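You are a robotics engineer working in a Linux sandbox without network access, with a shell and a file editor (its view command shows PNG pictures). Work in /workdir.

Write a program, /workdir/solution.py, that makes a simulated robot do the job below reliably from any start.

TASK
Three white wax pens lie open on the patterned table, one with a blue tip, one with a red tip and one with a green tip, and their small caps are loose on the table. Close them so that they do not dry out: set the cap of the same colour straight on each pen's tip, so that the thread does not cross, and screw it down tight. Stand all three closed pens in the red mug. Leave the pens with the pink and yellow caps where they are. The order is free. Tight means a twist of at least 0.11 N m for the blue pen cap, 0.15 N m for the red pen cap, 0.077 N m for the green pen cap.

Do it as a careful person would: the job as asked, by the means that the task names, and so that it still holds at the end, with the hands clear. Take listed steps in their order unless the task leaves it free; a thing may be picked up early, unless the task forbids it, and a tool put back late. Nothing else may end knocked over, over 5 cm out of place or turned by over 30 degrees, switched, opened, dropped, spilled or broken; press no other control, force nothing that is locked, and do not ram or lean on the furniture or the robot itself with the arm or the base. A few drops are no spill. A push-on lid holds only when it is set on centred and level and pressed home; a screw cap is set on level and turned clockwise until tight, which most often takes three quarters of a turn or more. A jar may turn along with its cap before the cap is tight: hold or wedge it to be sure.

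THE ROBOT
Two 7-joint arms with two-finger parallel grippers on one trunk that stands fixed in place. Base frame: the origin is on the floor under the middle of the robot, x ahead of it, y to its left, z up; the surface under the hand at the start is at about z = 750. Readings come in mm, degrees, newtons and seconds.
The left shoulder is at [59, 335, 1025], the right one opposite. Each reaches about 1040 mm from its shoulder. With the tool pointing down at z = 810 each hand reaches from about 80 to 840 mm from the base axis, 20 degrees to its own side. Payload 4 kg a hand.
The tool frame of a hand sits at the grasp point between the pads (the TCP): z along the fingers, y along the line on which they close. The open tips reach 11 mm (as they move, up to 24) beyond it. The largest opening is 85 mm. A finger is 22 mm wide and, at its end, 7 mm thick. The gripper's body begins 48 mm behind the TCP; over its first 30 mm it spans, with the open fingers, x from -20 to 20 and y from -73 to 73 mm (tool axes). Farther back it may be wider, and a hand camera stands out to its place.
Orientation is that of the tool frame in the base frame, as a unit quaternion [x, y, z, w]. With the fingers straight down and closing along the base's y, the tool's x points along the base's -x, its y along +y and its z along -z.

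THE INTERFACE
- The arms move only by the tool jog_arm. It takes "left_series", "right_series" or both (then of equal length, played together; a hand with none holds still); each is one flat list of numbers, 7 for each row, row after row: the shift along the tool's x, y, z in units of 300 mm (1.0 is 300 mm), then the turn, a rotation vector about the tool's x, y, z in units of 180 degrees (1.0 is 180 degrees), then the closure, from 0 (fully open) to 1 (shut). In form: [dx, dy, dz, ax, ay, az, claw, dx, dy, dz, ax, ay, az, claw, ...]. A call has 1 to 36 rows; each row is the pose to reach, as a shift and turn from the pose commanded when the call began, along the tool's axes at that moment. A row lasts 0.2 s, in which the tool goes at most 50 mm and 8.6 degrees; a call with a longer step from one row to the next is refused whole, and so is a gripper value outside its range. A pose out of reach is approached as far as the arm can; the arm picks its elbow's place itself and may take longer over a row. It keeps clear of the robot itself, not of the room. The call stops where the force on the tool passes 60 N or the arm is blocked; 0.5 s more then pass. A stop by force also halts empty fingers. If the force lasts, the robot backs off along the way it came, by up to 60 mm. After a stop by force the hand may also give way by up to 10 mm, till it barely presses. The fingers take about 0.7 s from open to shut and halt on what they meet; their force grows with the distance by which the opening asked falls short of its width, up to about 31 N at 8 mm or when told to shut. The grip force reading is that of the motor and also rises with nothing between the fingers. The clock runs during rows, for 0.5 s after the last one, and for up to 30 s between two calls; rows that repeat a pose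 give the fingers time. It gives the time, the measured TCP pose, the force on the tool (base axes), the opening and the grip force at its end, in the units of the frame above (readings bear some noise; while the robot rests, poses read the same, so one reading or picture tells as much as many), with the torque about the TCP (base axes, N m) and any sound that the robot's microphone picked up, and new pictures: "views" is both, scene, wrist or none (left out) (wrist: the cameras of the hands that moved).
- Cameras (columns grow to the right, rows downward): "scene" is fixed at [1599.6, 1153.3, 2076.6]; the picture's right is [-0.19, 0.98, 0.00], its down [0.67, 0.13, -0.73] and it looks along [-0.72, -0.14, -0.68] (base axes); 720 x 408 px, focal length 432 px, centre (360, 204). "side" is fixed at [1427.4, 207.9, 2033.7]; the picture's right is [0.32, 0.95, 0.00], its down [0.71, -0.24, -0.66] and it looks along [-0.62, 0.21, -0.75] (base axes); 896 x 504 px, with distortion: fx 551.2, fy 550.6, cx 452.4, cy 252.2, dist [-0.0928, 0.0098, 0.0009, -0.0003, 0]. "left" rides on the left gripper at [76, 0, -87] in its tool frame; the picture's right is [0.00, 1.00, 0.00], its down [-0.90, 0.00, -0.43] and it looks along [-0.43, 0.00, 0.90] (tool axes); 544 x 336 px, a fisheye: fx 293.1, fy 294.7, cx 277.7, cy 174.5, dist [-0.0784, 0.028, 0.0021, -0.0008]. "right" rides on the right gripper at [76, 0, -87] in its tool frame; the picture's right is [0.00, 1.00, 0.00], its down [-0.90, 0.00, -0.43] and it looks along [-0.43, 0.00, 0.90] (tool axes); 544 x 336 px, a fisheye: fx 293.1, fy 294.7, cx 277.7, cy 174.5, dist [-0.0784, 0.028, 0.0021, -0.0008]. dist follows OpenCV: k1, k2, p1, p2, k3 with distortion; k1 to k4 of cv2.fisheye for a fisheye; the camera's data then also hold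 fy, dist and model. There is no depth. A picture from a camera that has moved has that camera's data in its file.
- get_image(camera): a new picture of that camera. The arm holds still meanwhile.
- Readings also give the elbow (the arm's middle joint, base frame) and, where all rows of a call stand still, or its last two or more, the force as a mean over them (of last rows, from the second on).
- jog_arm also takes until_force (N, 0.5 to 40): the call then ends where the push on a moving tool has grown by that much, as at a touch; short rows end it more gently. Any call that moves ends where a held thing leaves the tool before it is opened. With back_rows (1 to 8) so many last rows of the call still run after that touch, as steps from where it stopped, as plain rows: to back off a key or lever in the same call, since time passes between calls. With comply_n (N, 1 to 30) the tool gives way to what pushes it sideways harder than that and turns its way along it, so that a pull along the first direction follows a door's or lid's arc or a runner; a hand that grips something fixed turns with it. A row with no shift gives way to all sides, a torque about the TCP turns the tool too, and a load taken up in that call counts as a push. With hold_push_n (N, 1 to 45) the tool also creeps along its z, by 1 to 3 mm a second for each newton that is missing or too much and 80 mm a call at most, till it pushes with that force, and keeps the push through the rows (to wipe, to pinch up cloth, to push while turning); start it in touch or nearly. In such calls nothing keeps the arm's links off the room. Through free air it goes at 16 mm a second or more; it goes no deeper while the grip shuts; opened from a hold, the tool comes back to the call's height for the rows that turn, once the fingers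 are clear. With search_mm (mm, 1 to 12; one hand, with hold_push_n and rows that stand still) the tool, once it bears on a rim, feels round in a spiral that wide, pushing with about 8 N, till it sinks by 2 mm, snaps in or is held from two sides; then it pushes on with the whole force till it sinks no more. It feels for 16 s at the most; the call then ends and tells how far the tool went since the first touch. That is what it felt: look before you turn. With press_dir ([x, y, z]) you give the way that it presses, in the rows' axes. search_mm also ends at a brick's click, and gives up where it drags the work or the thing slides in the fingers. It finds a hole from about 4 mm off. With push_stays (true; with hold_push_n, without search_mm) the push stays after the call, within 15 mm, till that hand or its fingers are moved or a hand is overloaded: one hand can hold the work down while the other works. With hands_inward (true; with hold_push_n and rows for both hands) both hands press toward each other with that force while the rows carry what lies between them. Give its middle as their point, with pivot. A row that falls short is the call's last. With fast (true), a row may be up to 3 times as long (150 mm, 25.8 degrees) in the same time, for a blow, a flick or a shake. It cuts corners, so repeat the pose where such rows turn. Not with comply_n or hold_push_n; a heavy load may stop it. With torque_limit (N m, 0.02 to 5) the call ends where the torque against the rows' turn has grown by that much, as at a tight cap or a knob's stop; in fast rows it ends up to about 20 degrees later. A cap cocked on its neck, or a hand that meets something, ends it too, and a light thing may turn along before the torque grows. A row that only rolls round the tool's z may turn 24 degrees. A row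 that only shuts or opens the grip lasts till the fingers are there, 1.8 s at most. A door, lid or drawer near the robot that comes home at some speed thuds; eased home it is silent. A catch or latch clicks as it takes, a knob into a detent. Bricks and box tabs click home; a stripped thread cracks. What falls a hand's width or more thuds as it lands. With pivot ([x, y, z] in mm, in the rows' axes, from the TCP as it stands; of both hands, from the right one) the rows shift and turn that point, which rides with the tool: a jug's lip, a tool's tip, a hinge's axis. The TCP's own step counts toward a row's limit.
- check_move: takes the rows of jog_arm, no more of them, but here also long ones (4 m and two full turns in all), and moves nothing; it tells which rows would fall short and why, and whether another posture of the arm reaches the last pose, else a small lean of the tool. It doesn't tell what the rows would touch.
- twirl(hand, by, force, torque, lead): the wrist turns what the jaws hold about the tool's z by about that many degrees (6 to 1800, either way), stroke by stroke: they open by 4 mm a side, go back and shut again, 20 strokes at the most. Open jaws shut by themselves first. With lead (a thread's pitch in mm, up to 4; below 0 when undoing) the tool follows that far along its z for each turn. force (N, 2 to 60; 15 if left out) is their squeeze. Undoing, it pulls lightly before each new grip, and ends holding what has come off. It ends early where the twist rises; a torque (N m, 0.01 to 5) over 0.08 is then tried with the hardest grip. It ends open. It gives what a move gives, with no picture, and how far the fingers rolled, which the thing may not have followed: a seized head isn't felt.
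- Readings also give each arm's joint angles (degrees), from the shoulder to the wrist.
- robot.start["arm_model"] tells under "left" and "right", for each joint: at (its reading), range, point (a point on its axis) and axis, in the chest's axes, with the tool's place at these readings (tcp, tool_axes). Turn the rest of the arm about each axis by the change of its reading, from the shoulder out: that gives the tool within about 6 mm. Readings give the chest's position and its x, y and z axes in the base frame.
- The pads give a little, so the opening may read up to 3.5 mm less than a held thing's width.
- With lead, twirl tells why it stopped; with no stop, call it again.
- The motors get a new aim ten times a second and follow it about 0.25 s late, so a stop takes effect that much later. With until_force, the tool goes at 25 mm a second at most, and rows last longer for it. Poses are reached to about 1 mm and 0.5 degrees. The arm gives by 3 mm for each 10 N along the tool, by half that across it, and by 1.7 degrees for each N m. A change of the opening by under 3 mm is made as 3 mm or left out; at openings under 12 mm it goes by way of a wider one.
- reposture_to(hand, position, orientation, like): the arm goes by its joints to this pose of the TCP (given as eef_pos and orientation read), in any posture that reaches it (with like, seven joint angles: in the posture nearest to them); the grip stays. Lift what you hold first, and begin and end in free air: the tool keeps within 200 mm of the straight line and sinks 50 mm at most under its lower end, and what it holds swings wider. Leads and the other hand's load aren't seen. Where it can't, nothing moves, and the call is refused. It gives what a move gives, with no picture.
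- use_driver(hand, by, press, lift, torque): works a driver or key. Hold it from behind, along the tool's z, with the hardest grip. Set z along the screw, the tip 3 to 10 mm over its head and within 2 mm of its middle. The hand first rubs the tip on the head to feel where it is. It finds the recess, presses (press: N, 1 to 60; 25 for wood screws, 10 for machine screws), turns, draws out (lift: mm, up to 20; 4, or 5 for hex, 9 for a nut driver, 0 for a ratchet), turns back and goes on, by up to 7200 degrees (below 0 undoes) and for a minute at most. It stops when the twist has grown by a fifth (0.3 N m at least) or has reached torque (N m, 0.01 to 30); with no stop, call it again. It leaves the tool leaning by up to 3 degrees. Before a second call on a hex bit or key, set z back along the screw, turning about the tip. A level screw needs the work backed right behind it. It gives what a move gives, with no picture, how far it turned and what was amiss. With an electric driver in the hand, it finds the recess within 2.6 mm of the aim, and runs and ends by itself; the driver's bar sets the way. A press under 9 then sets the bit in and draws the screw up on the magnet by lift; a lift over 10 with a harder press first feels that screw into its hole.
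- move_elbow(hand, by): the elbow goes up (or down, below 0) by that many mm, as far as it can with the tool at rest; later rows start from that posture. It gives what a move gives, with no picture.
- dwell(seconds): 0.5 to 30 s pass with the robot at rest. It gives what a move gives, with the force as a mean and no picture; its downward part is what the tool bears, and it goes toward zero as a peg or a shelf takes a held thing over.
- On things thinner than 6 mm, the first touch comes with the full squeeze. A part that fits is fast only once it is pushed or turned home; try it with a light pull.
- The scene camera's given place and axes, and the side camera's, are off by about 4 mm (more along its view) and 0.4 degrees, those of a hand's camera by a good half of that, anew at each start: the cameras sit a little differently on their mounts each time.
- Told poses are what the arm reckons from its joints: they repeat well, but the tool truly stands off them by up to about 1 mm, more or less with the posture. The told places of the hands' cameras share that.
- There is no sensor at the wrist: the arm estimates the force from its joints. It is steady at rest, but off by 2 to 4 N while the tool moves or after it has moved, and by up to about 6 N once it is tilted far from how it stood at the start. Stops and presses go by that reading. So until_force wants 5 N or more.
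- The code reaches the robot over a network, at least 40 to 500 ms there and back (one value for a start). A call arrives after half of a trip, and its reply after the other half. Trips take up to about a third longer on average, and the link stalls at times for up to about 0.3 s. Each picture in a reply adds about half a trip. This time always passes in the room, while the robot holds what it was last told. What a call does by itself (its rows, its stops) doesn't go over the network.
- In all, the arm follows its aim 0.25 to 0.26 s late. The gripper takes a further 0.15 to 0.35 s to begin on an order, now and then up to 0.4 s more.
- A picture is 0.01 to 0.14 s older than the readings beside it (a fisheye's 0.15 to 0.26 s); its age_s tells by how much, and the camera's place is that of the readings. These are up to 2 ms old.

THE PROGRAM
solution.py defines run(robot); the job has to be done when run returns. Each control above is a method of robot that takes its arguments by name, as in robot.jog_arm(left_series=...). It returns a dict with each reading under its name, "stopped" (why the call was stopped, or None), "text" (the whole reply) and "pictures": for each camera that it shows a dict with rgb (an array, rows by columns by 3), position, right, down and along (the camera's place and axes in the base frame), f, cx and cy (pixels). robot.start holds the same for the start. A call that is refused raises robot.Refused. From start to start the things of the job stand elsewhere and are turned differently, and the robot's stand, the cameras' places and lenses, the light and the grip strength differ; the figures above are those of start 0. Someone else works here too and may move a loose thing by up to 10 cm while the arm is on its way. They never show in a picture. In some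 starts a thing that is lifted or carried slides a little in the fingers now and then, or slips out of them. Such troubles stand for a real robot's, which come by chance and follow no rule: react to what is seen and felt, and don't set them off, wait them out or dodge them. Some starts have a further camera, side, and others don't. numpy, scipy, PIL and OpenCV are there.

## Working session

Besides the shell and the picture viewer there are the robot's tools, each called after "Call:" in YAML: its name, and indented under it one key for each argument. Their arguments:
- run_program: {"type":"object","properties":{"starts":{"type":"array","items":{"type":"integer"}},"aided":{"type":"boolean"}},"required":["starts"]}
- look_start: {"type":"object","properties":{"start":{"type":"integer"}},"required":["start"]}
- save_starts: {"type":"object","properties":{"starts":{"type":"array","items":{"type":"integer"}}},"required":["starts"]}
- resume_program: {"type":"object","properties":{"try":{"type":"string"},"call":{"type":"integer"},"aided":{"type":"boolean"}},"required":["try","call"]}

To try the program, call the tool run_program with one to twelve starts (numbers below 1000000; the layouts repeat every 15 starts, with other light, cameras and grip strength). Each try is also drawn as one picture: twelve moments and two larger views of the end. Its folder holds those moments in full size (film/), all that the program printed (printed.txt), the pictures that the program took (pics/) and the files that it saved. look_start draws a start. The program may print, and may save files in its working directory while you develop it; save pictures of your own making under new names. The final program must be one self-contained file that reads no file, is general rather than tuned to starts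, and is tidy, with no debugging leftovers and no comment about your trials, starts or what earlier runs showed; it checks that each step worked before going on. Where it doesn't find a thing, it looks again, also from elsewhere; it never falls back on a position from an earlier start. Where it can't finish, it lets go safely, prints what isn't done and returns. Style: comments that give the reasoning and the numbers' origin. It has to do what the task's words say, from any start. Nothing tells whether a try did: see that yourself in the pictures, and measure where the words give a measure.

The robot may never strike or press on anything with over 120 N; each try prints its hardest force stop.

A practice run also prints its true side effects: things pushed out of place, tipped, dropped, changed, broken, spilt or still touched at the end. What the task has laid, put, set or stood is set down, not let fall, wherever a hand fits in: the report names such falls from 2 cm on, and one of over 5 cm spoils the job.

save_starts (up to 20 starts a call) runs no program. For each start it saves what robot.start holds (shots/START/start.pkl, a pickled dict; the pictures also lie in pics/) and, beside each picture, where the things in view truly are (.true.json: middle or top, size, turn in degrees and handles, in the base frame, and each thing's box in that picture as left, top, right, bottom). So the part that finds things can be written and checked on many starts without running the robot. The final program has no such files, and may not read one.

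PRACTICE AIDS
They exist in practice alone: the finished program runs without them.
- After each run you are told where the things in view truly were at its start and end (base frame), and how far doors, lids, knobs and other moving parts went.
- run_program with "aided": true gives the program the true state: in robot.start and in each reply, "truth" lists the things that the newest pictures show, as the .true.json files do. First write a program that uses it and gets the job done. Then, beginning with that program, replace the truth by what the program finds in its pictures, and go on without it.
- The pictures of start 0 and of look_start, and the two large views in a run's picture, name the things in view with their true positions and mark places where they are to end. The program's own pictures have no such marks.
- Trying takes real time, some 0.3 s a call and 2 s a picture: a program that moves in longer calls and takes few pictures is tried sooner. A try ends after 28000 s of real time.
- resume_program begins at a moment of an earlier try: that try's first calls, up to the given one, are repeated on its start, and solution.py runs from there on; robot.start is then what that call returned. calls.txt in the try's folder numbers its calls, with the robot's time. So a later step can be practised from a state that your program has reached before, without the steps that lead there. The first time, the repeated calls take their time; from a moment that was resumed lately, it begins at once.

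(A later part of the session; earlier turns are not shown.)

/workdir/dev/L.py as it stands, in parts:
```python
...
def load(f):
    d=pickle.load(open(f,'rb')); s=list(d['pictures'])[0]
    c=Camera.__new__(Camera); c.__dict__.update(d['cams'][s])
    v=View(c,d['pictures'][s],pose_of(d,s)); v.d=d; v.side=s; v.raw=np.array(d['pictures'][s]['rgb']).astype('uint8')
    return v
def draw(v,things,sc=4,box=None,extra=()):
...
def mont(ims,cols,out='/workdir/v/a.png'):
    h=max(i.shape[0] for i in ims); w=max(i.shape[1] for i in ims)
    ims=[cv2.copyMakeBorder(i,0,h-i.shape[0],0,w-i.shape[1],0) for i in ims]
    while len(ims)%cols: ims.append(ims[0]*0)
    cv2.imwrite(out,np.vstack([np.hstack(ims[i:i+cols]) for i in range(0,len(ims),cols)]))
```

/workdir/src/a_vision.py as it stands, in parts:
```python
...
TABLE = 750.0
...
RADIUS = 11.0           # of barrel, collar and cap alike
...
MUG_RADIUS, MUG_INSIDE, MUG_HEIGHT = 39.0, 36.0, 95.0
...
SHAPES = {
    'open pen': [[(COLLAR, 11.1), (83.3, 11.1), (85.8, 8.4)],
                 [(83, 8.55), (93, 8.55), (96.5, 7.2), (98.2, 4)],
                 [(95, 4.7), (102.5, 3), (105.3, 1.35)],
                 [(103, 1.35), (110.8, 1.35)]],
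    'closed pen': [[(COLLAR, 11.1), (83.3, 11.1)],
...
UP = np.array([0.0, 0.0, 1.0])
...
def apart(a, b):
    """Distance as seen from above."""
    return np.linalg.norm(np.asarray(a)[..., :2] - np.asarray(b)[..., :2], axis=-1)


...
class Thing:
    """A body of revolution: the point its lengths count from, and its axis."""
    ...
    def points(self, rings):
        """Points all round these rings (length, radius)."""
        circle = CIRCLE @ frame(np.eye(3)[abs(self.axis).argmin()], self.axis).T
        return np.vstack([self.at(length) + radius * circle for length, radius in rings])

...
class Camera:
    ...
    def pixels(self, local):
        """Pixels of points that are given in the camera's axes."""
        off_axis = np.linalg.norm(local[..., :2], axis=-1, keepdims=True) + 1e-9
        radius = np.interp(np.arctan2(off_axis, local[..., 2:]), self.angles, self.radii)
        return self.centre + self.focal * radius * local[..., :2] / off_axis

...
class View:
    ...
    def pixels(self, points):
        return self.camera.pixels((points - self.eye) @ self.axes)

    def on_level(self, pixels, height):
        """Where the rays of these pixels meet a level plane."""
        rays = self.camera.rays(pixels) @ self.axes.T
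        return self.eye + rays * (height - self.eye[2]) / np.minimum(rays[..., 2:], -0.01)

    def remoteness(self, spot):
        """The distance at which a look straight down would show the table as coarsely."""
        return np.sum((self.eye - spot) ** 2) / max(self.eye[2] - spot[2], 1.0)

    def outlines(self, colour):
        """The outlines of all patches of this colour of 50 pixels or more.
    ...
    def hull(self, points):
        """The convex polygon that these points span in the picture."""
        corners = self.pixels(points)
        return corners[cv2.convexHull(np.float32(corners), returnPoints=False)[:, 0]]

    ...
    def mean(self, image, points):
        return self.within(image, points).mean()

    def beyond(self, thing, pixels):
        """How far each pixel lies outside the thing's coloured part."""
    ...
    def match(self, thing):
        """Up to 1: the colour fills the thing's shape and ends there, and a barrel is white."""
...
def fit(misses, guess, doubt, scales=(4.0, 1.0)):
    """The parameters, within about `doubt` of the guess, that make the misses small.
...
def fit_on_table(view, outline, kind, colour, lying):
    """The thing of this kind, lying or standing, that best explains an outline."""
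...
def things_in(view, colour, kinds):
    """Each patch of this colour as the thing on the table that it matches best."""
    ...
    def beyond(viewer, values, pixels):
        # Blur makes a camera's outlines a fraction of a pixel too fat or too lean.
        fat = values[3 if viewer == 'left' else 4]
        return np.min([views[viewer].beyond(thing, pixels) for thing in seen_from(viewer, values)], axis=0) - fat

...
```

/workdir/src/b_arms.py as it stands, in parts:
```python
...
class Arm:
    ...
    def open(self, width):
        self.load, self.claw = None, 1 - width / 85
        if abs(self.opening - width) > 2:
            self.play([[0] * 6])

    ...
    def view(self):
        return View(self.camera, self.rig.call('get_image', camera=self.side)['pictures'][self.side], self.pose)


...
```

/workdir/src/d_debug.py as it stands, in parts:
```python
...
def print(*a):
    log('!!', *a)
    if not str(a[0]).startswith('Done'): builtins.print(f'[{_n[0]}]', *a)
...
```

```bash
            self.bumps.append(pose(spot, FLOOR, now))
            raise Trouble(f'{pen} met something on its way into the mug')
        right.open(32)
        self.last_known[pen.key] = mug.base
        right.line(right.pose[0] + 30 * UP, step=10)

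    # The whole

    def step(self, colour):
        """Do the next thing for a pen, going by what the hands hold."""
        left, right, stage = self.left, self.right, self.stage[colour]
        kind = 'open pen' if stage == 'open' else 'closed pen'
        if self.hangs(right) and right.load.colour == colour:
            self.stand_in_mug(*self.look_into_mug())
        elif right.load and not (self.ready(right, colour) and self.ready(left, colour)):
            self.put_down(right)
        elif left.load and not self.ready(left, colour):
            self.put_down(left)
        elif not left.load:
            if stage == 'tight' and (colour, kind) not in self.seen and colour in self.look_into_mug()[1]:
                self.stage[colour] = 'in the mug'
            else:
                self.pick_up(self.find(colour, kind))
        elif not left.level:
            self.present_pen(colour)
        elif stage == 'tight':
            self.carry_to_mug()
        elif stage == 'capped':
            self.mend(colour)
        elif not right.load:
            self.fetch_cap(colour)
        else:
            self.set_cap_on(colour)

    def back_off(self):
        """After a trouble: let things come to rest, and draw the hands clear of them and of each other."""
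        self.call('dwell', seconds=1.5)
        for arm in (self.right, self.left):
            position, axes = arm.pose
            if not arm.load:
                arm.open(max(OPEN, min(arm.opening, 85)))
            if not arm.level and position[2] < LOOKOUT - 10:
                arm.line(position - 25 * axes[:, 2], step=10)
                arm.rise(LOOKOUT + 35 if self.left.level and apart(position, self.left.pose[0]) < 100 else TRAVEL)
            elif arm.level and position[1] < MIDDLE[1] - 20:
                arm.rise(PEN_TOPS + 15 + BARREL_GRIP)
                arm.line(at_height(MIDDLE, arm.pose[0][2]), LEVEL)

    @staticmethod
    def attempt(action, *arguments):
        try:
            action(*arguments)
        except Trouble as trouble:
            print(f'Trouble: {trouble}')
            return False
        return True

    def finish(self, colour):
        """Work on a pen till it stands in the mug.  That takes 6 steps, and up to 7 more for each mishap."""
        troubles = 0
        for _ in range(40):
            if self.stage[colour] == 'in the mug' or troubles == 6:
                break
            if not self.attempt(self.step, colour):
                troubles += 1
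                self.attempt(self.back_off)

    def survey(self, arm):
        self.rest(arm)
        self.take_in(arm.view())

    def run(self):
        for arm in (self.left, self.right):
            self.attempt(self.survey, arm)
        for colour in 2 * list(TIGHT):      # a pen that was given up gets another chance on the emptier table
            self.finish(colour)
        for arm in (self.right, self.left) * 2:
            if arm.load and not self.attempt(self.put_down, arm):
                self.attempt(self.back_off)
        for arm in (self.right, self.left):
            self.attempt(self.rest, arm)
        for colour, stage in self.stage.items():
            if stage == 'in the mug':
                print(f'Done: the {colour} pen is closed tight and stands in the mug')
            else:
                print(f'Not done: the {colour} pen is {"tight but" if stage == "tight" else "not closed tight and"}'
                      ' not seen in the mug')


def run(robot):
    Job(robot).run()
E
cat > d_debug.py <<'E'


# ---- debug wrapper
import pickle, time, builtins
np.set_printoptions(precision=1, suppress=True, linewidth=200)
_T = {}
_n = [0, 0]
def log(*a):
    with open('log.txt', 'a') as f: builtins.print(*a, file=f)
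def print(*a):
    log('!!', *a)
    if not str(a[0]).startswith('Done'): builtins.print(f'[{_n[0]}]', *a)
_call = Rig.call
def _dbg_call(self, tool, **a):
    _n[0] += 1
    class R:
        Refused = robot_.Refused
    def go(**a):
        rep = getattr(robot_, tool)(**a)
        tr = rep.get('truth')
        if tr:
            for t in (tr['things'] if isinstance(tr, dict) else tr): _T[t['name'] + ('' if 'centre' in t else '_top')] = t
        if tool == 'get_image':
            _n[1] += 1
            d = dict(self.readings); d.pop('arm_model'); d.update(rep); d['T'] = dict(_T); d['stage'] = dict(self.stage)
            d['loads'] = {x.side: x.load and vars(x.load) for x in (self.left, self.right)}
            d['cams'] = {x.side: vars(x.camera) for x in (self.left, self.right)}
            d['seen'] = {k: vars(t) for k, t in self.seen.items()}
            pickle.dump(d, open(f'p{_n[0]:03d}.pkl', 'wb'))
            log(f'  [{_n[0]}] picture', a['camera'])
        else:
            h = a.get('hand') or ('left' if 'left_series' in a else 'right')
            extra = [l for l in rep['text'].split('\n') if not l.startswith(('left_', 'right_', 'chest', 't:', 'right joints', 'left joints'))]
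            log(f'  [{_n[0]}] {rep["t"]} {tool} {h[0]}', np.array(rep[h + '_eef_pos']), 'op', rep['left_opening'], rep['right_opening'], 'F', np.array(rep[h + '_wrist_force']),
                  np.array(rep[h + '_joint angles']).round().astype(int), *extra)
        return rep
    setattr(R, tool, staticmethod(go))
    self.robot = R
    return _call(self, tool, **a)
Rig.call = _dbg_call
def _true(t):
    n = {'cap': t.colour + ' pen cap', 'mug': 'mug_top'}.get(t.kind, t.colour + ' wax pen')
    c = t.at({'cap': 14, 'mug': 7}.get(t.kind, 55.5)); s = f'{t.colour} {t.kind} {c} axis {t.axis.round(2).tolist()} m {t.match:.2f}'
    if n in _T: s += f' ERR {c - _T[n].get("centre", _T[n].get("top"))} yaw {_T[n].get("yaw")} tilt {_T[n].get("tilt")}'
    return s
def _wrap(name, after=None):
    f = getattr(Job, name); static = isinstance(Job.__dict__[name], staticmethod)
    def g(self, *a, **k):
        if not after: log('==', name, *[getattr(x, 'side', x) for x in a if isinstance(x, (str, Arm, Thing))], 'cpu', round(time.process_time()), 'real', round(time.time() - t00))
        r = f(*a, **k) if static else f(self, *a, **k)
        if after: after(self, r, *a)
        return r
    setattr(Job, name, g)
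for n_ in ('pick_up', 'present_pen', 'set_cap_on', 'tighten', 'mend', 'carry_to_mug', 'stand_in_mug', 'put_down', 'back_off'): _wrap(n_)
_wrap('take_in', lambda s, r, *a: [log('      see', _true(t)) for t in r.values()])
_wrap('sight', lambda s, r, *a: [log('      sight', _true(t), 'in hand', t.into(x.pose).base, np.degrees(np.arcsin(t.into(x.pose).axis))) for t, x in zip(r, (s.left, s.right))])
_wrap('check_load', lambda s, r, arm, *a: log('      load', _true(arm.load.out_of(arm.pose)), 'in hand', arm.load.base, np.degrees(np.arcsin(arm.load.axis))))
_wrap('look_into_mug', lambda s, r: log('      in mug', *[f"{c} {np.array(p[:2]) - r[0].base[:2]}" + (f" ERR {np.array(p[:2]) - _T[c + ' pen cap']['centre'][:2]} tilt {_T[c + ' pen cap']['tilt']}" if c + ' pen cap' in _T else '') for c, p in r[1].items()]))
_run = run
def run(robot):
    global robot_, t00
    robot_, t00 = robot, time.time()
    _run(robot)
E
./build.sh; cd ../dev; cat > x1.py <<'E'
from L import *
# cap orientation on stored pictures
for f in sorted(glob.glob('/workdir/runs/012_start*/p*.pkl')):
    d=pickle.load(open(f,'rb'))
    if not any(k in f for k in ('start4/','start11/','start9/','start12/','start1/')): continue
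    v=None
    for col in TIGHT:
        t=d['T'].get(col+' pen cap')
        if not t or t['centre'][2]>770 or d['stage'][col]!='open': continue
        if t['tilt']<5 and hash(f)%6: continue
        v=v or load(f); c=np.array(t['centre']); px=v.pixels(c)
        if not(10<px[0]<534 and 10<px[1]<326) or v.remoteness(c)>900: continue
        ts=[x for x in things_in(v,col,['open pen','cap']) if apart(x.at(14 if x.kind=='cap' else 89),c)<25]
        for x in ts:
            if x.kind!='cap': print(f[18:],col,t['tilt'],x.kind,round(x.match,2)); continue
            y=x if v.facing(x)>0 else x.flipped()
            r=v.mean(v.light,y.points([(28,6)]))/np.percentile(v.within(v.light,y.points(SHAPES['cap'][0])),85)
            print(f[18:-4],col,'tilt',t['tilt'],'yaw',t['yaw'],'axis',x.axis.round(1),'az',round(azimuth_of(x.axis)),f'm {x.match:.2f} facing {v.facing(x):.2f} r {r:.2f} rem {v.remoteness(c):.0f}')
E
python3 x1.py > /tmp/x1.txt; wc -l /tmp/x1.txt; grep -v 'tilt 0 ' /tmp/x1.txt | awk 'NR%2==0' | head -40; grep 'tilt 0 ' /tmp/x1.txt | awk '{print $(NF-2)}' | sort -n | head -5
```

```text
1341 ../solution.py
165 /tmp/x1.txt
start11/p109 blue tilt 180 yaw -14.0 axis [-0. -0. -1.] az -180 m 0.71 facing -0.99 r 0.37 rem 336
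start11/p114 blue tilt 180 yaw -14.0 axis [-0. -0. -1.] az -180 m 0.97 facing -0.90 r 0.39 rem 196
start11/p157 blue tilt 90 yaw -30.0 axis [0.5 0.9 0. ] az 61 m 0.93 facing 0.27 r 0.58 rem 291
start11/p161 blue tilt 90 yaw -30.0 axis [0.5 0.9 0. ] az 61 m 0.90 facing 0.27 r 0.60 rem 292
start11/p165 blue tilt 90 yaw -30.0 axis [0.5 0.9 0. ] az 61 m 0.97 facing 0.27 r 0.57 rem 291
start11/p171 blue tilt 90 yaw -30.0 axis [0.5 0.9 0. ] az 61 m 0.86 facing 0.27 r 0.59 rem 291
start11/p176 blue tilt 90 yaw -30.0 axis [-0.5 -0.9  0. ] az -118 m 0.90 facing 0.27 r 0.56 rem 292
start11/p180 blue tilt 90 yaw -30.0 axis [-0.5 -0.9  0. ] az -118 m 0.90 facing 0.27 r 0.61 rem 291
start11/p184 blue tilt 90 yaw -30.0 axis [0.5 0.9 0. ] az 61 m 0.89 facing 0.43 r 0.59 rem 193
start11/p191 blue tilt 90 yaw -30.0 axis [ 0.5  0.9 -0. ] az 61 m 0.92 facing 0.27 r 0.66 rem 291
start11/p195 blue tilt 90 yaw -30.0 axis [0.5 0.9 0. ] az 60 m 0.90 facing 0.27 r 0.57 rem 292
start11/p199 blue tilt 90 yaw -30.0 axis [0.5 0.9 0. ] az 61 m 0.96 facing 0.27 r 0.56 rem 292
start11/p205 blue tilt 90 yaw -30.0 axis [0.5 0.9 0. ] az 61 m 0.82 facing -0.44 r 0.51 rem 193
start11/p210 blue tilt 90 yaw -30.0 axis [-0.5 -0.9  0. ] az -118 m 0.91 facing 0.27 r 0.60 rem 291
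start11/p214 blue tilt 90 yaw -30.0 axis [-0.5 -0.9  0. ] az -118 m 0.91 facing 0.27 r 0.60 rem 291
start11/p218 blue tilt 90 yaw -30.0 axis [-0.5 -0.9  0. ] az -119 m 0.87 facing 0.27 r 0.58 rem 291
start11/p224 blue tilt 90 yaw -30.0 axis [-0.5 -0.9  0. ] az -119 m 0.81 facing 0.27 r 0.60 rem 291
start11/p228 blue tilt 90 yaw -30.0 axis [-0.5 -0.9  0. ] az -119 m 0.88 facing 0.27 r 0.57 rem 292
start11/p232 blue tilt 90 yaw -30.0 axis [-0.5 -0.9  0. ] az -119 m 0.95 facing 0.27 r 0.59 rem 291
start11/p238 blue tilt 90 yaw -30.0 axis [-0.5 -0.9  0. ] az -119 m 0.83 facing 0.27 r 0.58 rem 291
start11/p242 blue tilt 90 yaw -30.0 axis [-0.5 -0.9  0. ] az -119 m 0.83 facing 0.27 r 0.57 rem 292
start11/p246 blue tilt 90 yaw -30.0 axis [-0.5 -0.9  0. ] az -118 m 0.90 facing 0.27 r 0.63 rem 291
start11/p250 blue tilt 90 yaw -30.0 axis [0.5 0.9 0. ] az 61 m 0.80 facing 0.43 r 0.65 rem 193
start11/p257 blue tilt 90 yaw -30.0 axis [0.5 0.9 0. ] az 61 m 0.82 facing 0.27 r 0.56 rem 291
start11/p263 blue tilt 90 yaw -30.0 axis [-0.5 -0.9 -0. ] az -119 m 0.84 facing 0.27 r 0.60 rem 292
start11/p286 blue tilt 90 yaw -30.0 axis [0.5 0.9 0. ] az 62 m 0.87 facing 0.36 r 0.69 rem 419
start11/p292 blue tilt 90 yaw -30.0 axis [0.5 0.9 0. ] az 61 m 0.96 facing 0.40 r 0.57 rem 414
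start11/p298 blue tilt 90 yaw -30.0 axis [0.5 0.9 0. ] az 61 m 0.94 facing 0.39 r 0.57 rem 409
start11/p305 blue tilt 90 yaw -30.0 axis [0.5 0.9 0. ] az 61 m 0.93 facing 0.37 r 0.60 rem 439
start11/p312 blue tilt 90 yaw -30.0 axis [0.5 0.9 0. ] az 61 m 0.96 facing 0.39 r 0.56 rem 411
start11/p318 blue tilt 90 yaw -30.0 axis [ 0.5  0.9 -0. ] az 61 m 0.94 facing 0.39 r 0.56 rem 406
start11/p324 blue tilt 90 yaw -30.0 axis [ 0.5  0.9 -0. ] az 62 m 0.92 facing 0.40 r 0.57 rem 408
start11/p332 blue tilt 90 yaw -30.0 axis [ 0.5  0.9 -0. ] az 60 m 0.95 facing 0.37 r 0.56 rem 417
start11/p338 blue tilt 90 yaw -30.0 axis [0.5 0.9 0. ] az 61 m 0.94 facing 0.40 r 0.56 rem 406
start11/p344 blue tilt 90 yaw -30.0 axis [0.5 0.9 0. ] az 61 m 0.96 facing 0.39 r 0.56 rem 408
start11/p350 blue tilt 90 yaw -30.0 axis [-0.5 -0.9 -0. ] az -118 m 0.93 facing -0.40 r 0.55 rem 409
start11/p358 blue tilt 90 yaw -30.0 axis [0.5 0.9 0. ] az 61 m 0.93 facing 0.37 r 0.61 rem 417
start11/p364 blue tilt 90 yaw -30.0 axis [ 0.5  0.9 -0. ] az 61 m 0.94 facing 0.41 r 0.56 rem 415
start11/p370 blue tilt 90 yaw -30.0 axis [0.5 0.9 0. ] az 61 m 0.95 facing 0.42 r 0.57 rem 416
start11/p377 blue tilt 90 yaw -30.0 axis [0.5 0.9 0. ] az 61 m 0.94 facing 0.36 r 0.57 rem 438
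0.58
0.61
0.65
0.68
0.88
```

Call:
run_program:
  starts: [2,5]
  aided: true

```text
start 2: the program ran to its end; ended at 1149 s after 513 calls; force stops 0; side effects: none; picture: runs/016_start2/film.png
truly, at the start (base frame, mm): blue wax pen middle [749.0, 13.0, 761.0], turned 110.0 degrees; mug top [556.0, -224.0, 757.0], turned -16.0 degrees; drying block middle [-115.0, 2008.0, 823.0], turned -16.0 degrees; red wax pen middle [435.0, 180.0, 761.0], turned -90.0 degrees; green wax pen middle [435.0, -20.0, 761.0], turned -90.0 degrees; mug middle [573.0, -229.0, 797.0], turned -16.0 degrees; sponge middle [620.0, -370.0, 766.0]; blue pen cap middle [615.0, -140.0, 764.0], turned -90.0 degrees; dial middle [620.0, -500.0, 798.0], turned to 0.0 degrees (shut 0.0, open 355.0); kitchen timer middle [620.0, -500.0, 767.0], turned -90.0 degrees; red pen cap middle [410.0, 80.0, 764.0], turned -90.0 degrees; green pen cap middle [410.0, -120.0, 764.0], turned -90.0 degrees; plain candle middle [729.0, 108.0, 761.0], turned 101.0 degrees; stained paper towel middle [728.0, 37.0, 750.0], its own corners [[846.0, 25.0, 750.0], [688.0, 148.0, 750.0], [611.0, 49.0, 750.0], [769.0, -74.0, 750.0]], 100% lying open; pink wax pen middle [660.0, 450.0, 761.0], turned 84.0 degrees; pink pen cap middle [705.0, 446.0, 761.0], turned 84.0 degrees
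truly, at the end (base frame, mm): blue wax pen middle [575.0, -232.0, 812.0], turned 18.0 degrees; mug top [556.0, -224.0, 757.0], turned -16.0 degrees; drying block middle [-115.0, 2008.0, 823.0], turned -16.0 degrees; red wax pen middle [420.0, 62.0, 805.0], turned 15.0 degrees; green wax pen middle [500.0, 59.0, 805.0], turned 18.0 degrees; blue pen cap middle [575.0, -232.0, 857.0], turned -169.0 degrees; mug middle [573.0, -229.0, 797.0], turned -16.0 degrees; red pen cap middle [420.0, 62.0, 851.0], turned 98.0 degrees; green pen cap middle [500.0, 59.0, 851.0], turned 94.0 degrees; sponge middle [620.0, -370.0, 766.0]; dial middle [620.0, -499.0, 798.0], turned to 0.0 degrees (shut 0.0, open 355.0); kitchen timer middle [620.0, -499.0, 767.0], turned -90.0 degrees; pink wax pen middle [660.0, 450.0, 761.0], turned 84.0 degrees; pink pen cap middle [705.0, 446.0, 761.0], turned 84.0 degrees; short candle middle [650.0, 562.0, 761.0], turned 101.0 degrees; yellow wax pen middle [695.0, 508.0, 761.0], turned 97.0 degrees
truly, parts that move: dial turns from 0 (shut) to 355 (open) degrees: 0 at the start, 0 to 0 on the way, 0 at the end; kitchen scale tare button slides from 0 (shut) to 2 (open) mm: -0 at the start, -0 to -0 on the way, -0 at the end
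[128] Trouble: the mug has moved
[133] Trouble: the mug has moved
[138] Trouble: the red mug is not where it was seen
[146] Trouble: the red mug is not where it was seen
[170] Trouble: the green closed pen met something on its way into the mug
[180] Trouble: the cloth shows where the mug should be
[242] Trouble: the mug has moved
[247] Trouble: the red mug is not where it was seen
[259] Trouble: the mug has moved
[264] Trouble: the red mug is not where it was seen
[288] Trouble: the red closed pen met something on its way into the mug
[295] Trouble: the red mug is not where it was seen
[308] Trouble: the green closed pen is not where it was seen
[316] Trouble: the red mug is not where it was seen
[322] Trouble: the green closed pen is not where it was seen
[330] Trouble: the red mug is not where it was seen
[360] Trouble: the green closed pen is not where it was seen
[388] Trouble: the green closed pen is not where it was seen
[395] Trouble: the red closed pen is not where it was seen
[400] Trouble: the red mug is not where it was seen
[422] Trouble: the red closed pen is not where it was seen
[441] Trouble: the red closed pen is not where it was seen
[476] Trouble: the red closed pen is nowhere to be seen
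[510] Trouble: the red closed pen is nowhere to be seen
[513] Not done: the green pen is tight but not seen in the mug
[513] Not done: the red pen is tight but not seen in the mug

start 5: the program ran to its end; ended at 552 s after 277 calls; force stops 0; side effects: none; picture: runs/016_start5/film.png
truly, at the start (base frame, mm): blue wax pen middle [749.0, 13.0, 761.0], turned 110.0 degrees; mug top [711.0, -251.0, 757.0], turned 75.0 degrees; drying block middle [-51.0, 1990.0, 823.0], turned -82.0 degrees; red wax pen middle [435.0, 180.0, 761.0], turned -90.0 degrees; green wax pen middle [435.0, -20.0, 761.0], turned -90.0 degrees; sponge middle [620.0, -370.0, 766.0]; dial middle [620.0, -500.0, 798.0], turned to 0.0 degrees (shut 0.0, open 355.0); mug middle [716.0, -234.0, 797.0], turned 75.0 degrees; red pen cap middle [410.0, 80.0, 764.0], turned -90.0 degrees; kitchen timer middle [620.0, -500.0, 767.0], turned -90.0 degrees; blue pen cap middle [615.0, -140.0, 764.0], turned -90.0 degrees; green pen cap middle [410.0, -120.0, 764.0], turned -90.0 degrees; plain candle middle [729.0, 108.0, 761.0], turned 101.0 degrees; stained paper towel middle [728.0, 37.0, 750.0], its own corners [[846.0, 25.0, 750.0], [688.0, 148.0, 750.0], [611.0, 49.0, 750.0], [769.0, -74.0, 750.0]], 100% lying open; gold palette middle [831.0, 195.0, 756.0], turned -90.0 degrees; paper tissue middle [802.0, 306.0, 750.0], its own corners [[859.0, 352.0, 750.0], [739.0, 345.0, 750.0], [745.0, 260.0, 750.0], [864.0, 267.0, 750.0]], 100% lying open
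truly, at the end (base frame, mm): blue wax pen middle [696.0, -262.0, 812.0], turned 38.0 degrees; mug top [710.0, -250.0, 757.0], turned 74.0 degrees; drying block middle [-51.0, 1990.0, 823.0], turned -82.0 degrees; red wax pen middle [704.0, -228.0, 812.0], turned -55.0 degrees; green wax pen middle [730.0, -246.0, 812.0], turned 35.0 degrees; sponge middle [620.0, -370.0, 766.0]; blue pen cap middle [696.0, -261.0, 858.0], turned 108.0 degrees; dial middle [620.0, -500.0, 798.0], turned to 0.0 degrees (shut 0.0, open 355.0); red pen cap middle [704.0, -228.0, 858.0], turned 23.0 degrees; kitchen timer middle [620.0, -500.0, 767.0], turned -90.0 degrees; pink wax pen middle [660.0, 450.0, 761.0], turned 84.0 degrees; green pen cap middle [730.0, -246.0, 858.0], turned -136.0 degrees; mug middle [715.0, -233.0, 797.0], turned 74.0 degrees; pink pen cap middle [705.0, 446.0, 761.0], turned 84.0 degrees; short candle middle [650.0, 562.0, 761.0], turned 101.0 degrees; yellow wax pen middle [695.0, 508.0, 761.0], turned 97.0 degrees
truly, parts that move: dial turns from 0 (shut) to 355 (open) degrees: 0 at the start, 0 to 0 on the way, 0 at the end; kitchen scale tare button slides from 0 (shut) to 2 (open) mm: -0 at the start, -0 to -0 on the way, -0 at the end
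[104] Trouble: the green cap slipped out of the right hand
[137] Trouble: the green cap slipped out of the right hand
```

```bash
cd /workdir/runs/016_start2; grep -n -E 'mug|!!|closed high|foot' log.txt | cut -c1-170 | head -40; echo; cd ../016_start5; grep -E '^==|!!|closed high|foot|in mug|see red mug' log.txt | cut -c1-190
```

```text
6:      see red mug [ 556.4 -223.3  757. ] axis [0.0, 0.0, 1.0] m 0.81
15:      see red mug [ 555.3 -222.8  757. ] axis [0.0, 0.0, 1.0] m 0.89 ERR [-0.7  1.2  0. ] yaw -16.0 tilt None
42:      see red mug [ 555.9 -225.   757. ] axis [0.0, 0.0, 1.0] m 0.91 ERR [-0.1 -1.   0. ] yaw -16.0 tilt None
102:   closed high -0.35 crooked 0.5
103:== carry_to_mug cpu 18 real 207
109:      see red mug [ 556.4 -223.2  757. ] axis [0.0, 0.0, 1.0] m 0.88 ERR [0.4 0.8 0. ] yaw -16.0 tilt None
111:      in mug
122:== stand_in_mug the red mug cpu 19 real 272
127:   foot [18.1 -9.9  7.7] turn -5.053255632799103
135:      see red mug [ 556.2 -224.2  757. ] axis [0.0, 0.0, 1.0] m 0.87 ERR [ 0.2 -0.2  0. ] yaw -16.0 tilt None
138:      in mug blue [17.7 -7.4] ERR [-0.1  0.4] tilt 0
142:      see red mug [ 555.9 -225.4  757. ] axis [0.0, 0.0, 1.0] m 0.93 ERR [-0.1 -1.4  0. ] yaw -16.0 tilt None
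220:   closed high -0.36 crooked 1.8
221:== carry_to_mug cpu 27 real 530
227:      see red mug [ 617.2 -525.9  757. ] axis [0.0, 0.0, 1.0] m 0.75 ERR [  61.2 -301.9    0. ] yaw -16.0 tilt None
228:      in mug red [ 3.2 31.9] ERR [ 210.3 -574. ] tilt 0
229:!! Trouble: the mug has moved
233:== carry_to_mug cpu 28 real 566
237:      see red mug [ 610.1 -473.4  757. ] axis [0.0, 0.0, 1.0] m 0.75 ERR [  54.1 -249.4    0. ] yaw -16.0 tilt None
238:      in mug green [13.8 22.3] ERR [ 8.9 72.9] tilt 0
239:!! Trouble: the mug has moved
243:== carry_to_mug cpu 28 real 605
247:!! Trouble: the red mug is not where it was seen
251:== carry_to_mug cpu 28 real 633
255:      see red mug [ 627.4 -531.7  757. ] axis [0.0, 0.0, 1.0] m 0.73 ERR [  71.4 -307.7    0. ] yaw -16.0 tilt None
259:!! Trouble: the red mug is not where it was seen
263:== carry_to_mug cpu 29 real 700
271:      see red mug [ 558.1 -222.1  757. ] axis [0.0, 0.0, 1.0] m 0.81 ERR [2.1 1.9 0. ] yaw -16.0 tilt None
276:      see red mug [ 555.6 -223.4  757. ] axis [0.0, 0.0, 1.0] m 0.87 ERR [-0.4  0.6  0. ] yaw -16.0 tilt None
277:      in mug blue [18.  -7.4] ERR [-0.4  1.2] tilt 0
291:== stand_in_mug the red mug cpu 33 real 816
294:!! Trouble: the green closed pen met something on its way into the mug
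303:      see red mug [ 617.3 -526.9  757. ] axis [0.0, 0.0, 1.0] m 0.71 ERR [  61.3 -302.9    0. ] yaw -16.0 tilt None
304:      in mug red [ 2.8 32.4] ERR [ 210.1 -574.6] tilt 0
305:== stand_in_mug the red mug cpu 34 real 853
309:!! Trouble: the cloth shows where the mug should be
398:   closed high -0.55 crooked 1.7
399:== carry_to_mug cpu 38 real 1151
405:      see red mug [ 610.7 -472.3  757. ] axis [0.0, 0.0, 1.0] m 0.71 ERR [  54.7 -248.3    0. ] yaw -16.0 tilt None
406:      in mug green [15.9 21.3] ERR [ 126.6 -510. ] tilt 0

      see red mug [ 711.9 -249.5  757. ] axis [0.0, 0.0, 1.0] m 0.93
      see red mug [ 709.4 -248.7  757. ] axis [0.0, 0.0, 1.0] m 0.87 ERR [-1.6  2.3  0. ] yaw 75.0 tilt None
      see red mug [ 711.9 -253.1  757. ] axis [0.0, 0.0, 1.0] m 0.90 ERR [ 0.9 -2.1  0. ] yaw 75.0 tilt None
      see red mug [ 712.2 -251.5  757. ] axis [0.0, 0.0, 1.0] m 0.90 ERR [ 1.2 -0.5  0. ] yaw 75.0 tilt None
== pick_up the blue open pen cpu 11 real 42
      see red mug [ 712.1 -253.9  757. ] axis [0.0, 0.0, 1.0] m 0.94 ERR [ 1.1 -2.9  0. ] yaw 75.0 tilt None
== present_pen blue cpu 14 real 84
== pick_up the blue cap cpu 14 real 99
      see red mug [ 711.3 -251.2  757. ] axis [0.0, 0.0, 1.0] m 0.89 ERR [ 0.3 -0.2  0. ] yaw 75.0 tilt None
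== set_cap_on blue cpu 16 real 127
== tighten blue the blue open pen cpu 17 real 180
   closed high -0.33 crooked 1.7
== carry_to_mug cpu 18 real 223
      see red mug [ 709.5 -248.5  757. ] axis [0.0, 0.0, 1.0] m 0.90 ERR [-1.5  2.5  0. ] yaw 75.0 tilt None
      in mug
== stand_in_mug the red mug cpu 19 real 291
   foot [-12.6 -15.2   8.3] turn 17.913970874928175
      see red mug [ 709.8 -249.   757. ] axis [0.0, 0.0, 1.0] m 0.89 ERR [-1.2  2.   0. ] yaw 75.0 tilt None
      in mug blue [-14.  -12.8] ERR [-1.3  1.2] tilt 0
== pick_up the green open pen cpu 21 real 342
== present_pen green cpu 24 real 378
== pick_up the green cap cpu 24 real 391
== set_cap_on green cpu 26 real 440
!! Trouble: the green cap slipped out of the right hand
== back_off cpu 26 real 452
== pick_up the green cap cpu 28 real 487
== put_down right cpu 30 real 528
== pick_up the green cap cpu 30 real 573
== put_down right cpu 32 real 625
!! Trouble: the green cap slipped out of the right hand
== back_off cpu 32 real 632
== pick_up the green cap cpu 33 real 660
== set_cap_on green cpu 35 real 702
== tighten green the green open pen cpu 36 real 780
   closed high -0.28 crooked 1.2
== carry_to_mug cpu 37 real 830
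      see red mug [ 708.7 -247.9  757. ] axis [0.0, 0.0, 1.0] m 0.90 ERR [-2.3  3.1  0. ] yaw 75.0 tilt None
      in mug blue [-13.3 -13.6] ERR [-1.6  1.6] tilt 0
== stand_in_mug the red mug cpu 38 real 897
   foot [22.1  0.4  7.5] turn 20.21068262480361
      see red mug [ 708.3 -248.4  757. ] axis [0.0, 0.0, 1.0] m 0.89 ERR [-2.7  2.6  0. ] yaw 75.0 tilt None
      in mug green [20.   3.4] ERR [-1.7  2. ] tilt 0 blue [-13.4 -12.6] ERR [-2.1  2. ] tilt 0
== pick_up the red open pen cpu 39 real 947
== present_pen red cpu 40 real 974
== pick_up the red cap cpu 40 real 986
== set_cap_on red cpu 41 real 1036
== tighten red the red open pen cpu 42 real 1103
   closed high -0.30 crooked 1.7
== carry_to_mug cpu 43 real 1142
      see red mug [ 708.4 -248.   757. ] axis [0.0, 0.0, 1.0] m 0.89 ERR [-2.6  3.   0. ] yaw 75.0 tilt None
      in mug green [20.3  2. ] ERR [-1.3  1. ] tilt 0 blue [-13.3 -13.7] ERR [-1.9  1.3] tilt 0
== stand_in_mug the red mug cpu 44 real 1180
   foot [-6.  19.4  8.1] turn -69.96499733921567
      see red mug [ 707.9 -246.5  757. ] axis [0.0, 0.0, 1.0] m 0.80 ERR [-2.1  3.5  0. ] yaw 74.0 tilt None
      in mug green [20.2  2.3] ERR [-1.9  1.8] tilt 0 blue [-14.  -13.3] ERR [-2.1  1.2] tilt 0 red [-2.4 21.8] ERR [1.5 3.3] tilt 0
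!! Done: the blue pen is closed tight and stands in the mug
!! Done: the green pen is closed tight and stands in the mug
!! Done: the red pen is closed tight and stands in the mug
```

```bash
cd /workdir/runs/016_start2; sed -n 221,229p log.txt | cut -c1-170;  sed -n 276,296p log.txt | cut -c1-260; cd /workdir/dev; cat > x2.py <<'E'
from L import *
ims=[]
for f in sys.argv[1:]:
    v=load('/workdir/runs/'+f+'.pkl')
    ts=things_in(v,'red',['mug'])
    print(f,[(t.base.round().tolist(),round(t.match,2)) for t in ts])
    ims.append(draw(v,ts,1.4,extra=v.outlines('red')))
mont(ims,2)
E
python3 x2.py 016_start2/p128 016_start2/p133 016_start2/p138 016_start2/p170
```

```text
== carry_to_mug cpu 27 real 530
  [124] 260.8 jog_arm r [ 477.7   43.9 1010.4] op 21.7 40.3 F [-0.1  1.3  0.4] [ 49  37  13  62  -7  83 -42]
  [125] 264.6 reposture_to r [ 555.8 -360.  1010.8] op 21.7 40.3 F [1.  3.  0.5] [-19  30 -26  77  12  77  -6]
  [126] 266.0 jog_arm l [479.6  59.7 928.5] op 21.7 40.3 F [-0.1 -1.6  0.2] [-42  86 -64 103 -31  42 131]
  [127] 268.6 jog_arm l [ 557.3 -207.7  929.4] op 21.7 40.3 F [0.6 0.8 1.5] [ -6  91 -72  75 -36  31 127]
  [128] picture right
      see red mug [ 617.2 -525.9  757. ] axis [0.0, 0.0, 1.0] m 0.75 ERR [  61.2 -301.9    0. ] yaw -16.0 tilt None
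      in mug red [ 3.2 31.9] ERR [ 210.3 -574. ] tilt 0
!! Trouble: the mug has moved
      see red mug [ 555.6 -223.4  757. ] axis [0.0, 0.0, 1.0] m 0.87 ERR [-0.4  0.6  0. ] yaw -16.0 tilt None
      in mug blue [18.  -7.4] ERR [-0.4  1.2] tilt 0
  [158] 361.5 jog_arm l [ 559.5 -199.9  914.5] op 21.7 84.7 F [ 0.9 -0.8  2.9] [ -8 102 -86  74  -3  28 106] stopped in row 6 (left hand): the force on the tool changed by as much as was asked; the commanded pose now lies on the row's line, as far along as the
  [159] 362.7 jog_arm l [ 559.2 -200.6  917.5] op 21.7 84.7 F [-0.5  0.3  1. ] [ -8 101 -86  75  -4  28 105]
  [160] 364.7 jog_arm r [ 557.8 -356.8 1010. ] op 21.7 39.5 F [0.1 2.2 0.8] [-19  30 -26  76  13  77  -7]
  [161] 365.9 jog_arm r [ 557.7 -357.  1029.7] op 21.7 39.5 F [ 0.7  2.1 -0.2] [-18  29 -26  74  13  80  -7]
  [162] 367.9 jog_arm r [ 557.6 -215.7 1029. ] op 21.7 39.5 F [0.1 1.4 0.1] [  0  31 -24  70  13  82 -28]
  [163] picture left
  [164] picture right
      sight green open pen [ 558.3 -217.   931.1] axis [0.0, 0.02, 1.0] m 1.00 ERR [ 0.3 -0.   1.1] yaw 10.0 tilt 0 in hand [-41.9  -0.5  17.6] [88.9 -0.  -1.1]
      sight green cap [ 558.5 -216.2  975.1] axis [0.0, -0.0, 1.0] m 0.98 ERR [0.5 0.8 0.1] yaw 87.0 tilt 0 in hand [ 1.  -0.8 67.9] [  0.    1.2 -88.8]
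  [165] 370.6 jog_arm r [ 558.8 -215.8  994.7] op 21.7 39.5 F [-0.8  2.   1.3] [  0  32 -24  75  14  76 -29]
  [166] 372.2 jog_arm r [ 558.9 -215.9  994.9] op 21.7 22.4 F [-0.2  1.9  1.2] [  0  32 -24  75  14  76 -29]
  [167] 373.8 jog_arm l [ 559.2 -200.4  917.4] op 32.3 22.4 F [ 0.  -1.1  2.1] [ -8 101 -86  75  -4  28 105]
  [168] 375.8 jog_arm l [571.3 -61.2 918.3] op 32.3 22.4 F [0.8 0.  2.3] [-24 100 -83  81  -2  38 104]
== stand_in_mug the red mug cpu 33 real 816
  [169] 377.2 jog_arm r [ 559.5 -215.8  988.6] op 32.3 22.4 F [-0.3  1.5  1.2] [  0  33 -24  76  14  75 -29] stopped in row 4 (right hand): the force on the tool changed by as much as was asked; the commanded pose now lies on the row's line, as far along as th
  [170] picture right
!! Trouble: the green closed pen met something on its way into the mug
== back_off cpu 33 real 822
  [171] 379.5 dwell r [ 559.4 -215.8  988.6] op 32.3 22.4 F [-0.3  1.4  1.3] [  0  33 -24  76  14  75 -29]
016_start2/p128 [([580.0, -248.0, 750.0], np.float64(-0.14)), ([617.0, -526.0, 750.0], np.float64(0.75))]
016_start2/p133 [([610.0, -473.0, 750.0], np.float64(0.75))]
016_start2/p138 [([581.0, -220.0, 750.0], 0.0), ([621.0, -507.0, 750.0], np.float64(-0.07))]
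016_start2/p170 [([618.0, -553.0, 750.0], 0.0)]
```

View /workdir/v/a.png

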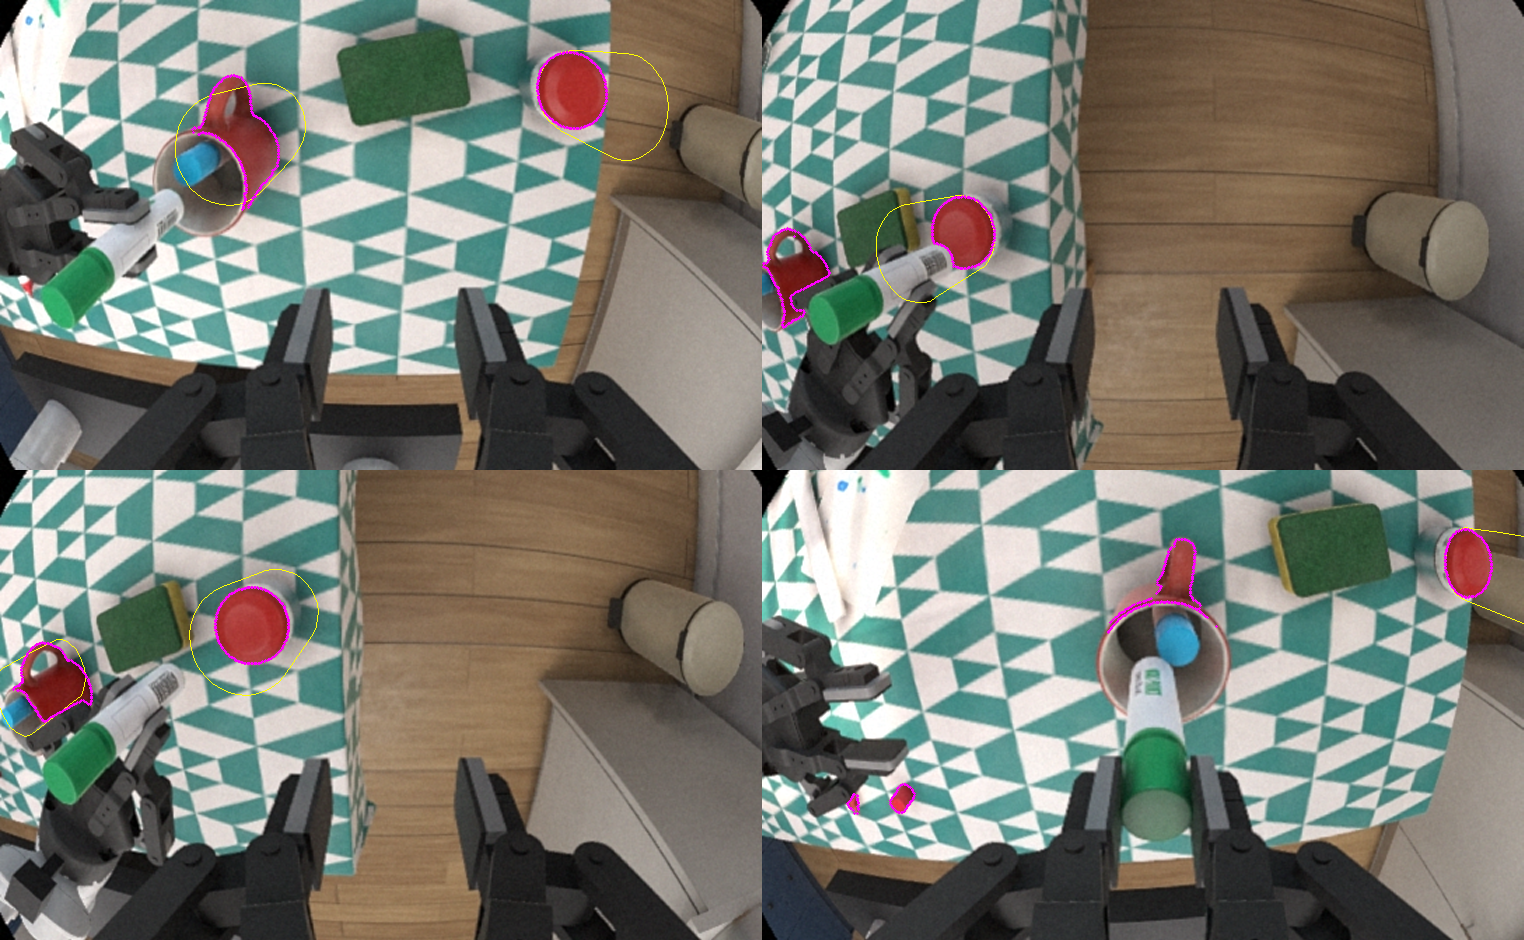

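```bash
cd /workdir/dev; cat > x3.py <<'E'
from L import *
import time, json
from multiprocessing import Pool
from scipy.spatial import cKDTree
def mugfit(view,outline):
    full=outline
    outline = outline[::1 + len(outline) // 120]
    def placed(x,y): return Thing('mug','red',np.array([x,y,TABLE]),UP)
    x,y,_=view.on_level(outline.mean(axis=0),TABLE+35)
    g=min(itertools.product(x+np.arange(-42,43,6),y+np.arange(-42,43,6)),key=lambda g:np.minimum(abs(view.beyond(placed(*g),outline)),5).mean())
    t=placed(*fit(lambda v:view.beyond(placed(*v),outline),g,(30,30),(4,1.5)))
    t.match=view.match(t)
    sup=(abs(view.beyond(t,full))<1).mean()
    op=t.points([(MUG_HEIGHT,33)])
    return t,sup,view.mean(view.white,op),view.mean(view.teal,op),np.hypot(g[0]-x,g[1]-y)
def one(f):
    v=load(f); s=int(f.split('start')[1].split('/')[0])%15
    out=[]
    for o in v.outlines('red'):
        spot=v.on_level(o.mean(axis=0),TABLE+RADIUS)
        if v.remoteness(spot)>910: continue
        area=cv2.contourArea(np.float32(o))*(np.linalg.norm(spot-v.eye)/v.camera.focal[0])**2
        if area<1500: continue
        t0=time.time(); t,sup,wh,te,dg=mugfit(v,o); dt=time.time()-t0
        old=fit_on_table(v,o,'mug','red',False)
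        out.append((f[14:-4],apart(t.base,M[s]),t.match,sup,wh,te,dg,apart(old.base,M[s]),old.match,v.remoteness(spot),dt,apart(spot,M[s])))
    return out
M=[(388,-206),(386,-154),(556,-224),(521,-390),(496,-186),(711,-251),(594,-183),(476,-366),(533,-347),(396,-346),(377,-163),(336,-289),(385,-218),(468,-259),(670,-169)]
if __name__=='__main__':
    fs=sorted(glob.glob('/workdir/runs/01[26]_start*/p*.pkl'))
    with Pool(2) as p: R=sum(p.map(one,fs,chunksize=10),[])
    pickle.dump(R,open('x3.pkl','wb'))
    A=np.array([r[1:] for r in R]); print(len(fs),len(R),'time',A[:,9].mean())
    good=(A[:,0]<10)&(A[:,1]!=0); bad=A[:,0]>=10
    print('good',good.sum(),'match',np.percentile(A[good,1],[0,2,10,50]),'sup',np.percentile(A[good,2],[0,2,10,50]),'white',np.percentile(A[good,3],[0,2,10,50]),'teal',np.percentile(A[good,4],[50,98,100]),'dg',np.percentile(A[good,5],[50,98,100]),'old ok',((A[:,6]<10)&(A[:,7]>.7)).sum(),'new ok',(good&(A[:,1]>.7)).sum())
    for r in sorted([r for r in R if r[1]>=10],key=lambda r:-r[2])[:14]: print(r[0],np.array(r[1:]))
    print()
    for r in sorted([r for r in R if r[1]<10 and r[2]>.7],key=lambda r:r[3])[:8]: print(r[0],np.array(r[1:]))
E
time python3 x3.py
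```

```text
1462 950 time 0.1115040962319625
good 363 match [0.23 0.32 0.81 0.91] sup [0.35 0.41 0.51 0.63] white [0.29 0.34 0.41 0.72] teal [0.   0.01 0.02] dg [13.42 25.46 32.31] old ok 331 new ok 338
016_start2/p180 [268.84   0.79   0.45   0.43   0.34  13.42 285.37  -0.05 266.53   0.09 272.54]
016_start2/p264 [254.37   0.77   0.47   0.81   0.    24.74 254.38   0.77 449.2    0.08 264.55]
016_start2/p138 [261.14   0.76   0.37   0.45   0.25  21.63 290.18  -0.07 393.6    0.08 269.33]
016_start2/p247 [260.61   0.76   0.36   0.46   0.25  16.97 289.73  -0.07 393.96   0.12 268.28]
016_start2/p427 [308.48   0.76   0.37   0.06   0.01  18.97 308.47   0.76 411.54   0.16 300.48]
016_start2/p406 [308.03   0.76   0.35   0.06   0.01  18.97 308.02   0.76 410.76   0.18 300.28]
016_start2/p058 [308.82   0.76   0.35   0.05   0.01  18.97 308.82   0.76 411.26   0.17 300.5 ]
016_start2/p157 [308.94   0.76   0.34   0.04   0.    18.97 308.95   0.76 414.9    0.14 300.69]
016_start2/p400 [307.59   0.76   0.34   0.06   0.01  18.97 307.59   0.76 411.22   0.16 299.73]
016_start2/p335 [307.9    0.76   0.35   0.06   0.01  18.97 307.91   0.76 410.2    0.15 299.74]
016_start2/p275 [308.3    0.76   0.35   0.05   0.01  18.97 308.3    0.76 414.67   0.14 300.37]
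016_start2/p077 [309.15   0.76   0.36   0.05   0.01  18.97 309.15   0.76 412.7    0.09 301.16]
016_start2/p330 [307.98   0.75   0.37   0.06   0.01  18.97 307.98   0.75 412.05   0.15 299.94]
016_start2/p177 [309.06   0.75   0.36   0.05   0.01  18.97 309.06   0.75 413.28   0.1  301.08]

012_start9/p253 [  2.07   0.76   0.35   0.53   0.     6.     2.07   0.76 265.61   0.16  16.44]
012_start2/p280 [  0.99   0.81   0.38   0.54   0.    12.     0.99   0.81 263.83   0.17  13.93]
012_start2/p219 [  1.25   0.8    0.38   0.55   0.    13.42   1.24   0.8  264.79   0.13  15.84]
012_start2/p094 [  1.35   0.81   0.4    0.73   0.    18.     1.35   0.81 390.55   0.12  19.5 ]
016_start2/p400 [  2.1    0.85   0.43   0.72   0.    25.46  32.88  -0.13 396.45   0.13  15.01]
012_start2/p229 [  0.91   0.84   0.45   0.51   0.    18.97   0.9    0.84 258.19   0.1    8.88]
012_start5/p147 [  1.11   0.85   0.45   0.58   0.    13.42   1.11   0.85 249.51   0.11  13.64]
012_start9/p260 [  0.67   0.84   0.45   0.3    0.    16.97   0.67   0.84 427.03   0.1   17.76]
real	1m49.896s
user	3m35.147s
sys	0m1.338s
```

```bash
cd /workdir/dev; python3 - <<'E'
s=open('x3.py').read()
s=s.replace("    sup=(abs(view.beyond(t,full))<1).mean()\n","""    corners=view.hull(t.points(SHAPES['mug'][0])); size=np.array(view.light.shape[::-1])
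    low, high = np.clip([corners.min(axis=0) - 5, corners.max(axis=0) + 6], 0, size).astype(int)
    box = np.mgrid[low[0]:high[0], low[1]:high[1]].reshape(2, -1).T
    sup=0;lip=0
    if t.match>0:
        d=view.beyond(t,box); c=view.tints['red'][box[:,1],box[:,0]]>.5
        sup=c[(d<-.5)&(d>-3)].mean()-c[(d>.5)&(d<3)].mean()
        px=np.float32([view.pixels(t.points([(MUG_HEIGHT,r)])) for r in np.arange(35,42.1,.5)])
        lip=(cv2.remap(view.tints['red'],px,None,cv2.INTER_LINEAR).max(axis=0)>.2).mean()
""").replace("np.hypot(g[0]-x,g[1]-y)","lip")
s=s[:s.index("    A=np.array")]+'''    A=np.array([r[1:] for r in R])
    good=(A[:,0]<10)&(A[:,1]>.7); bad=(A[:,0]>=10)&(A[:,1]>.55)
    for n,k in (('match',1),('band',2),('white',3),('teal',4),('lip',5)): print(n,'good',np.percentile(A[good,k],[0,1,5,50,100]),'bad',np.percentile(A[bad,k],[0,50,95,100]))
    for r in sorted([r for r in R if r[1]<10 and .1<r[2]<.78],key=lambda r:r[2])[::2]: print(r[0],np.array(r[1:7]))
'''
open('x3.py','w').write(s)
E
python3 x3.py
```

```text
match good [0.73 0.78 0.82 0.91 0.98] bad [0.55 0.72 0.76 0.79]
band good [0.44 0.55 0.61 0.8  0.92] bad [0.27 0.43 0.5  0.54]
white good [0.29 0.33 0.38 0.72 1.  ] bad [0.   0.26 0.71 0.87]
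teal good [0.   0.   0.   0.   0.02] bad [0.   0.01 0.11 0.34]
lip good [0.19 0.22 0.39 0.53 0.86] bad [0.   0.19 0.44 0.5 ]
012_start3/p210 [1.14 0.23 0.33 0.41 0.   0.89]
012_start1/p234 [1.67 0.28 0.38 0.72 0.   0.19]
012_start1/p053 [2.06 0.31 0.4  1.   0.   0.19]
012_start10/p197 [5.14 0.32 0.39 0.93 0.   0.22]
012_start1/p084 [1.75 0.33 0.42 1.   0.   0.22]
012_start5/p091 [1.22 0.48 0.46 0.96 0.   0.22]
012_start8/p142 [0.8  0.5  0.59 0.6  0.   0.72]
012_start9/p146 [1.04 0.52 0.58 0.59 0.   0.75]
012_start5/p249 [0.69 0.53 0.54 0.41 0.   0.75]
016_start5/p267 [1.34 0.59 0.4  0.45 0.   0.81]
012_start4/p094 [2.51 0.62 0.55 0.76 0.   0.33]
012_start6/p102 [0.67 0.68 0.55 0.8  0.   0.28]
016_start2/p068 [0.78 0.7  0.56 0.74 0.   0.67]
012_start13/p026 [1.31 0.75 0.54 1.   0.   0.33]
012_start13/p224 [1.46 0.77 0.58 0.37 0.   0.78]
```

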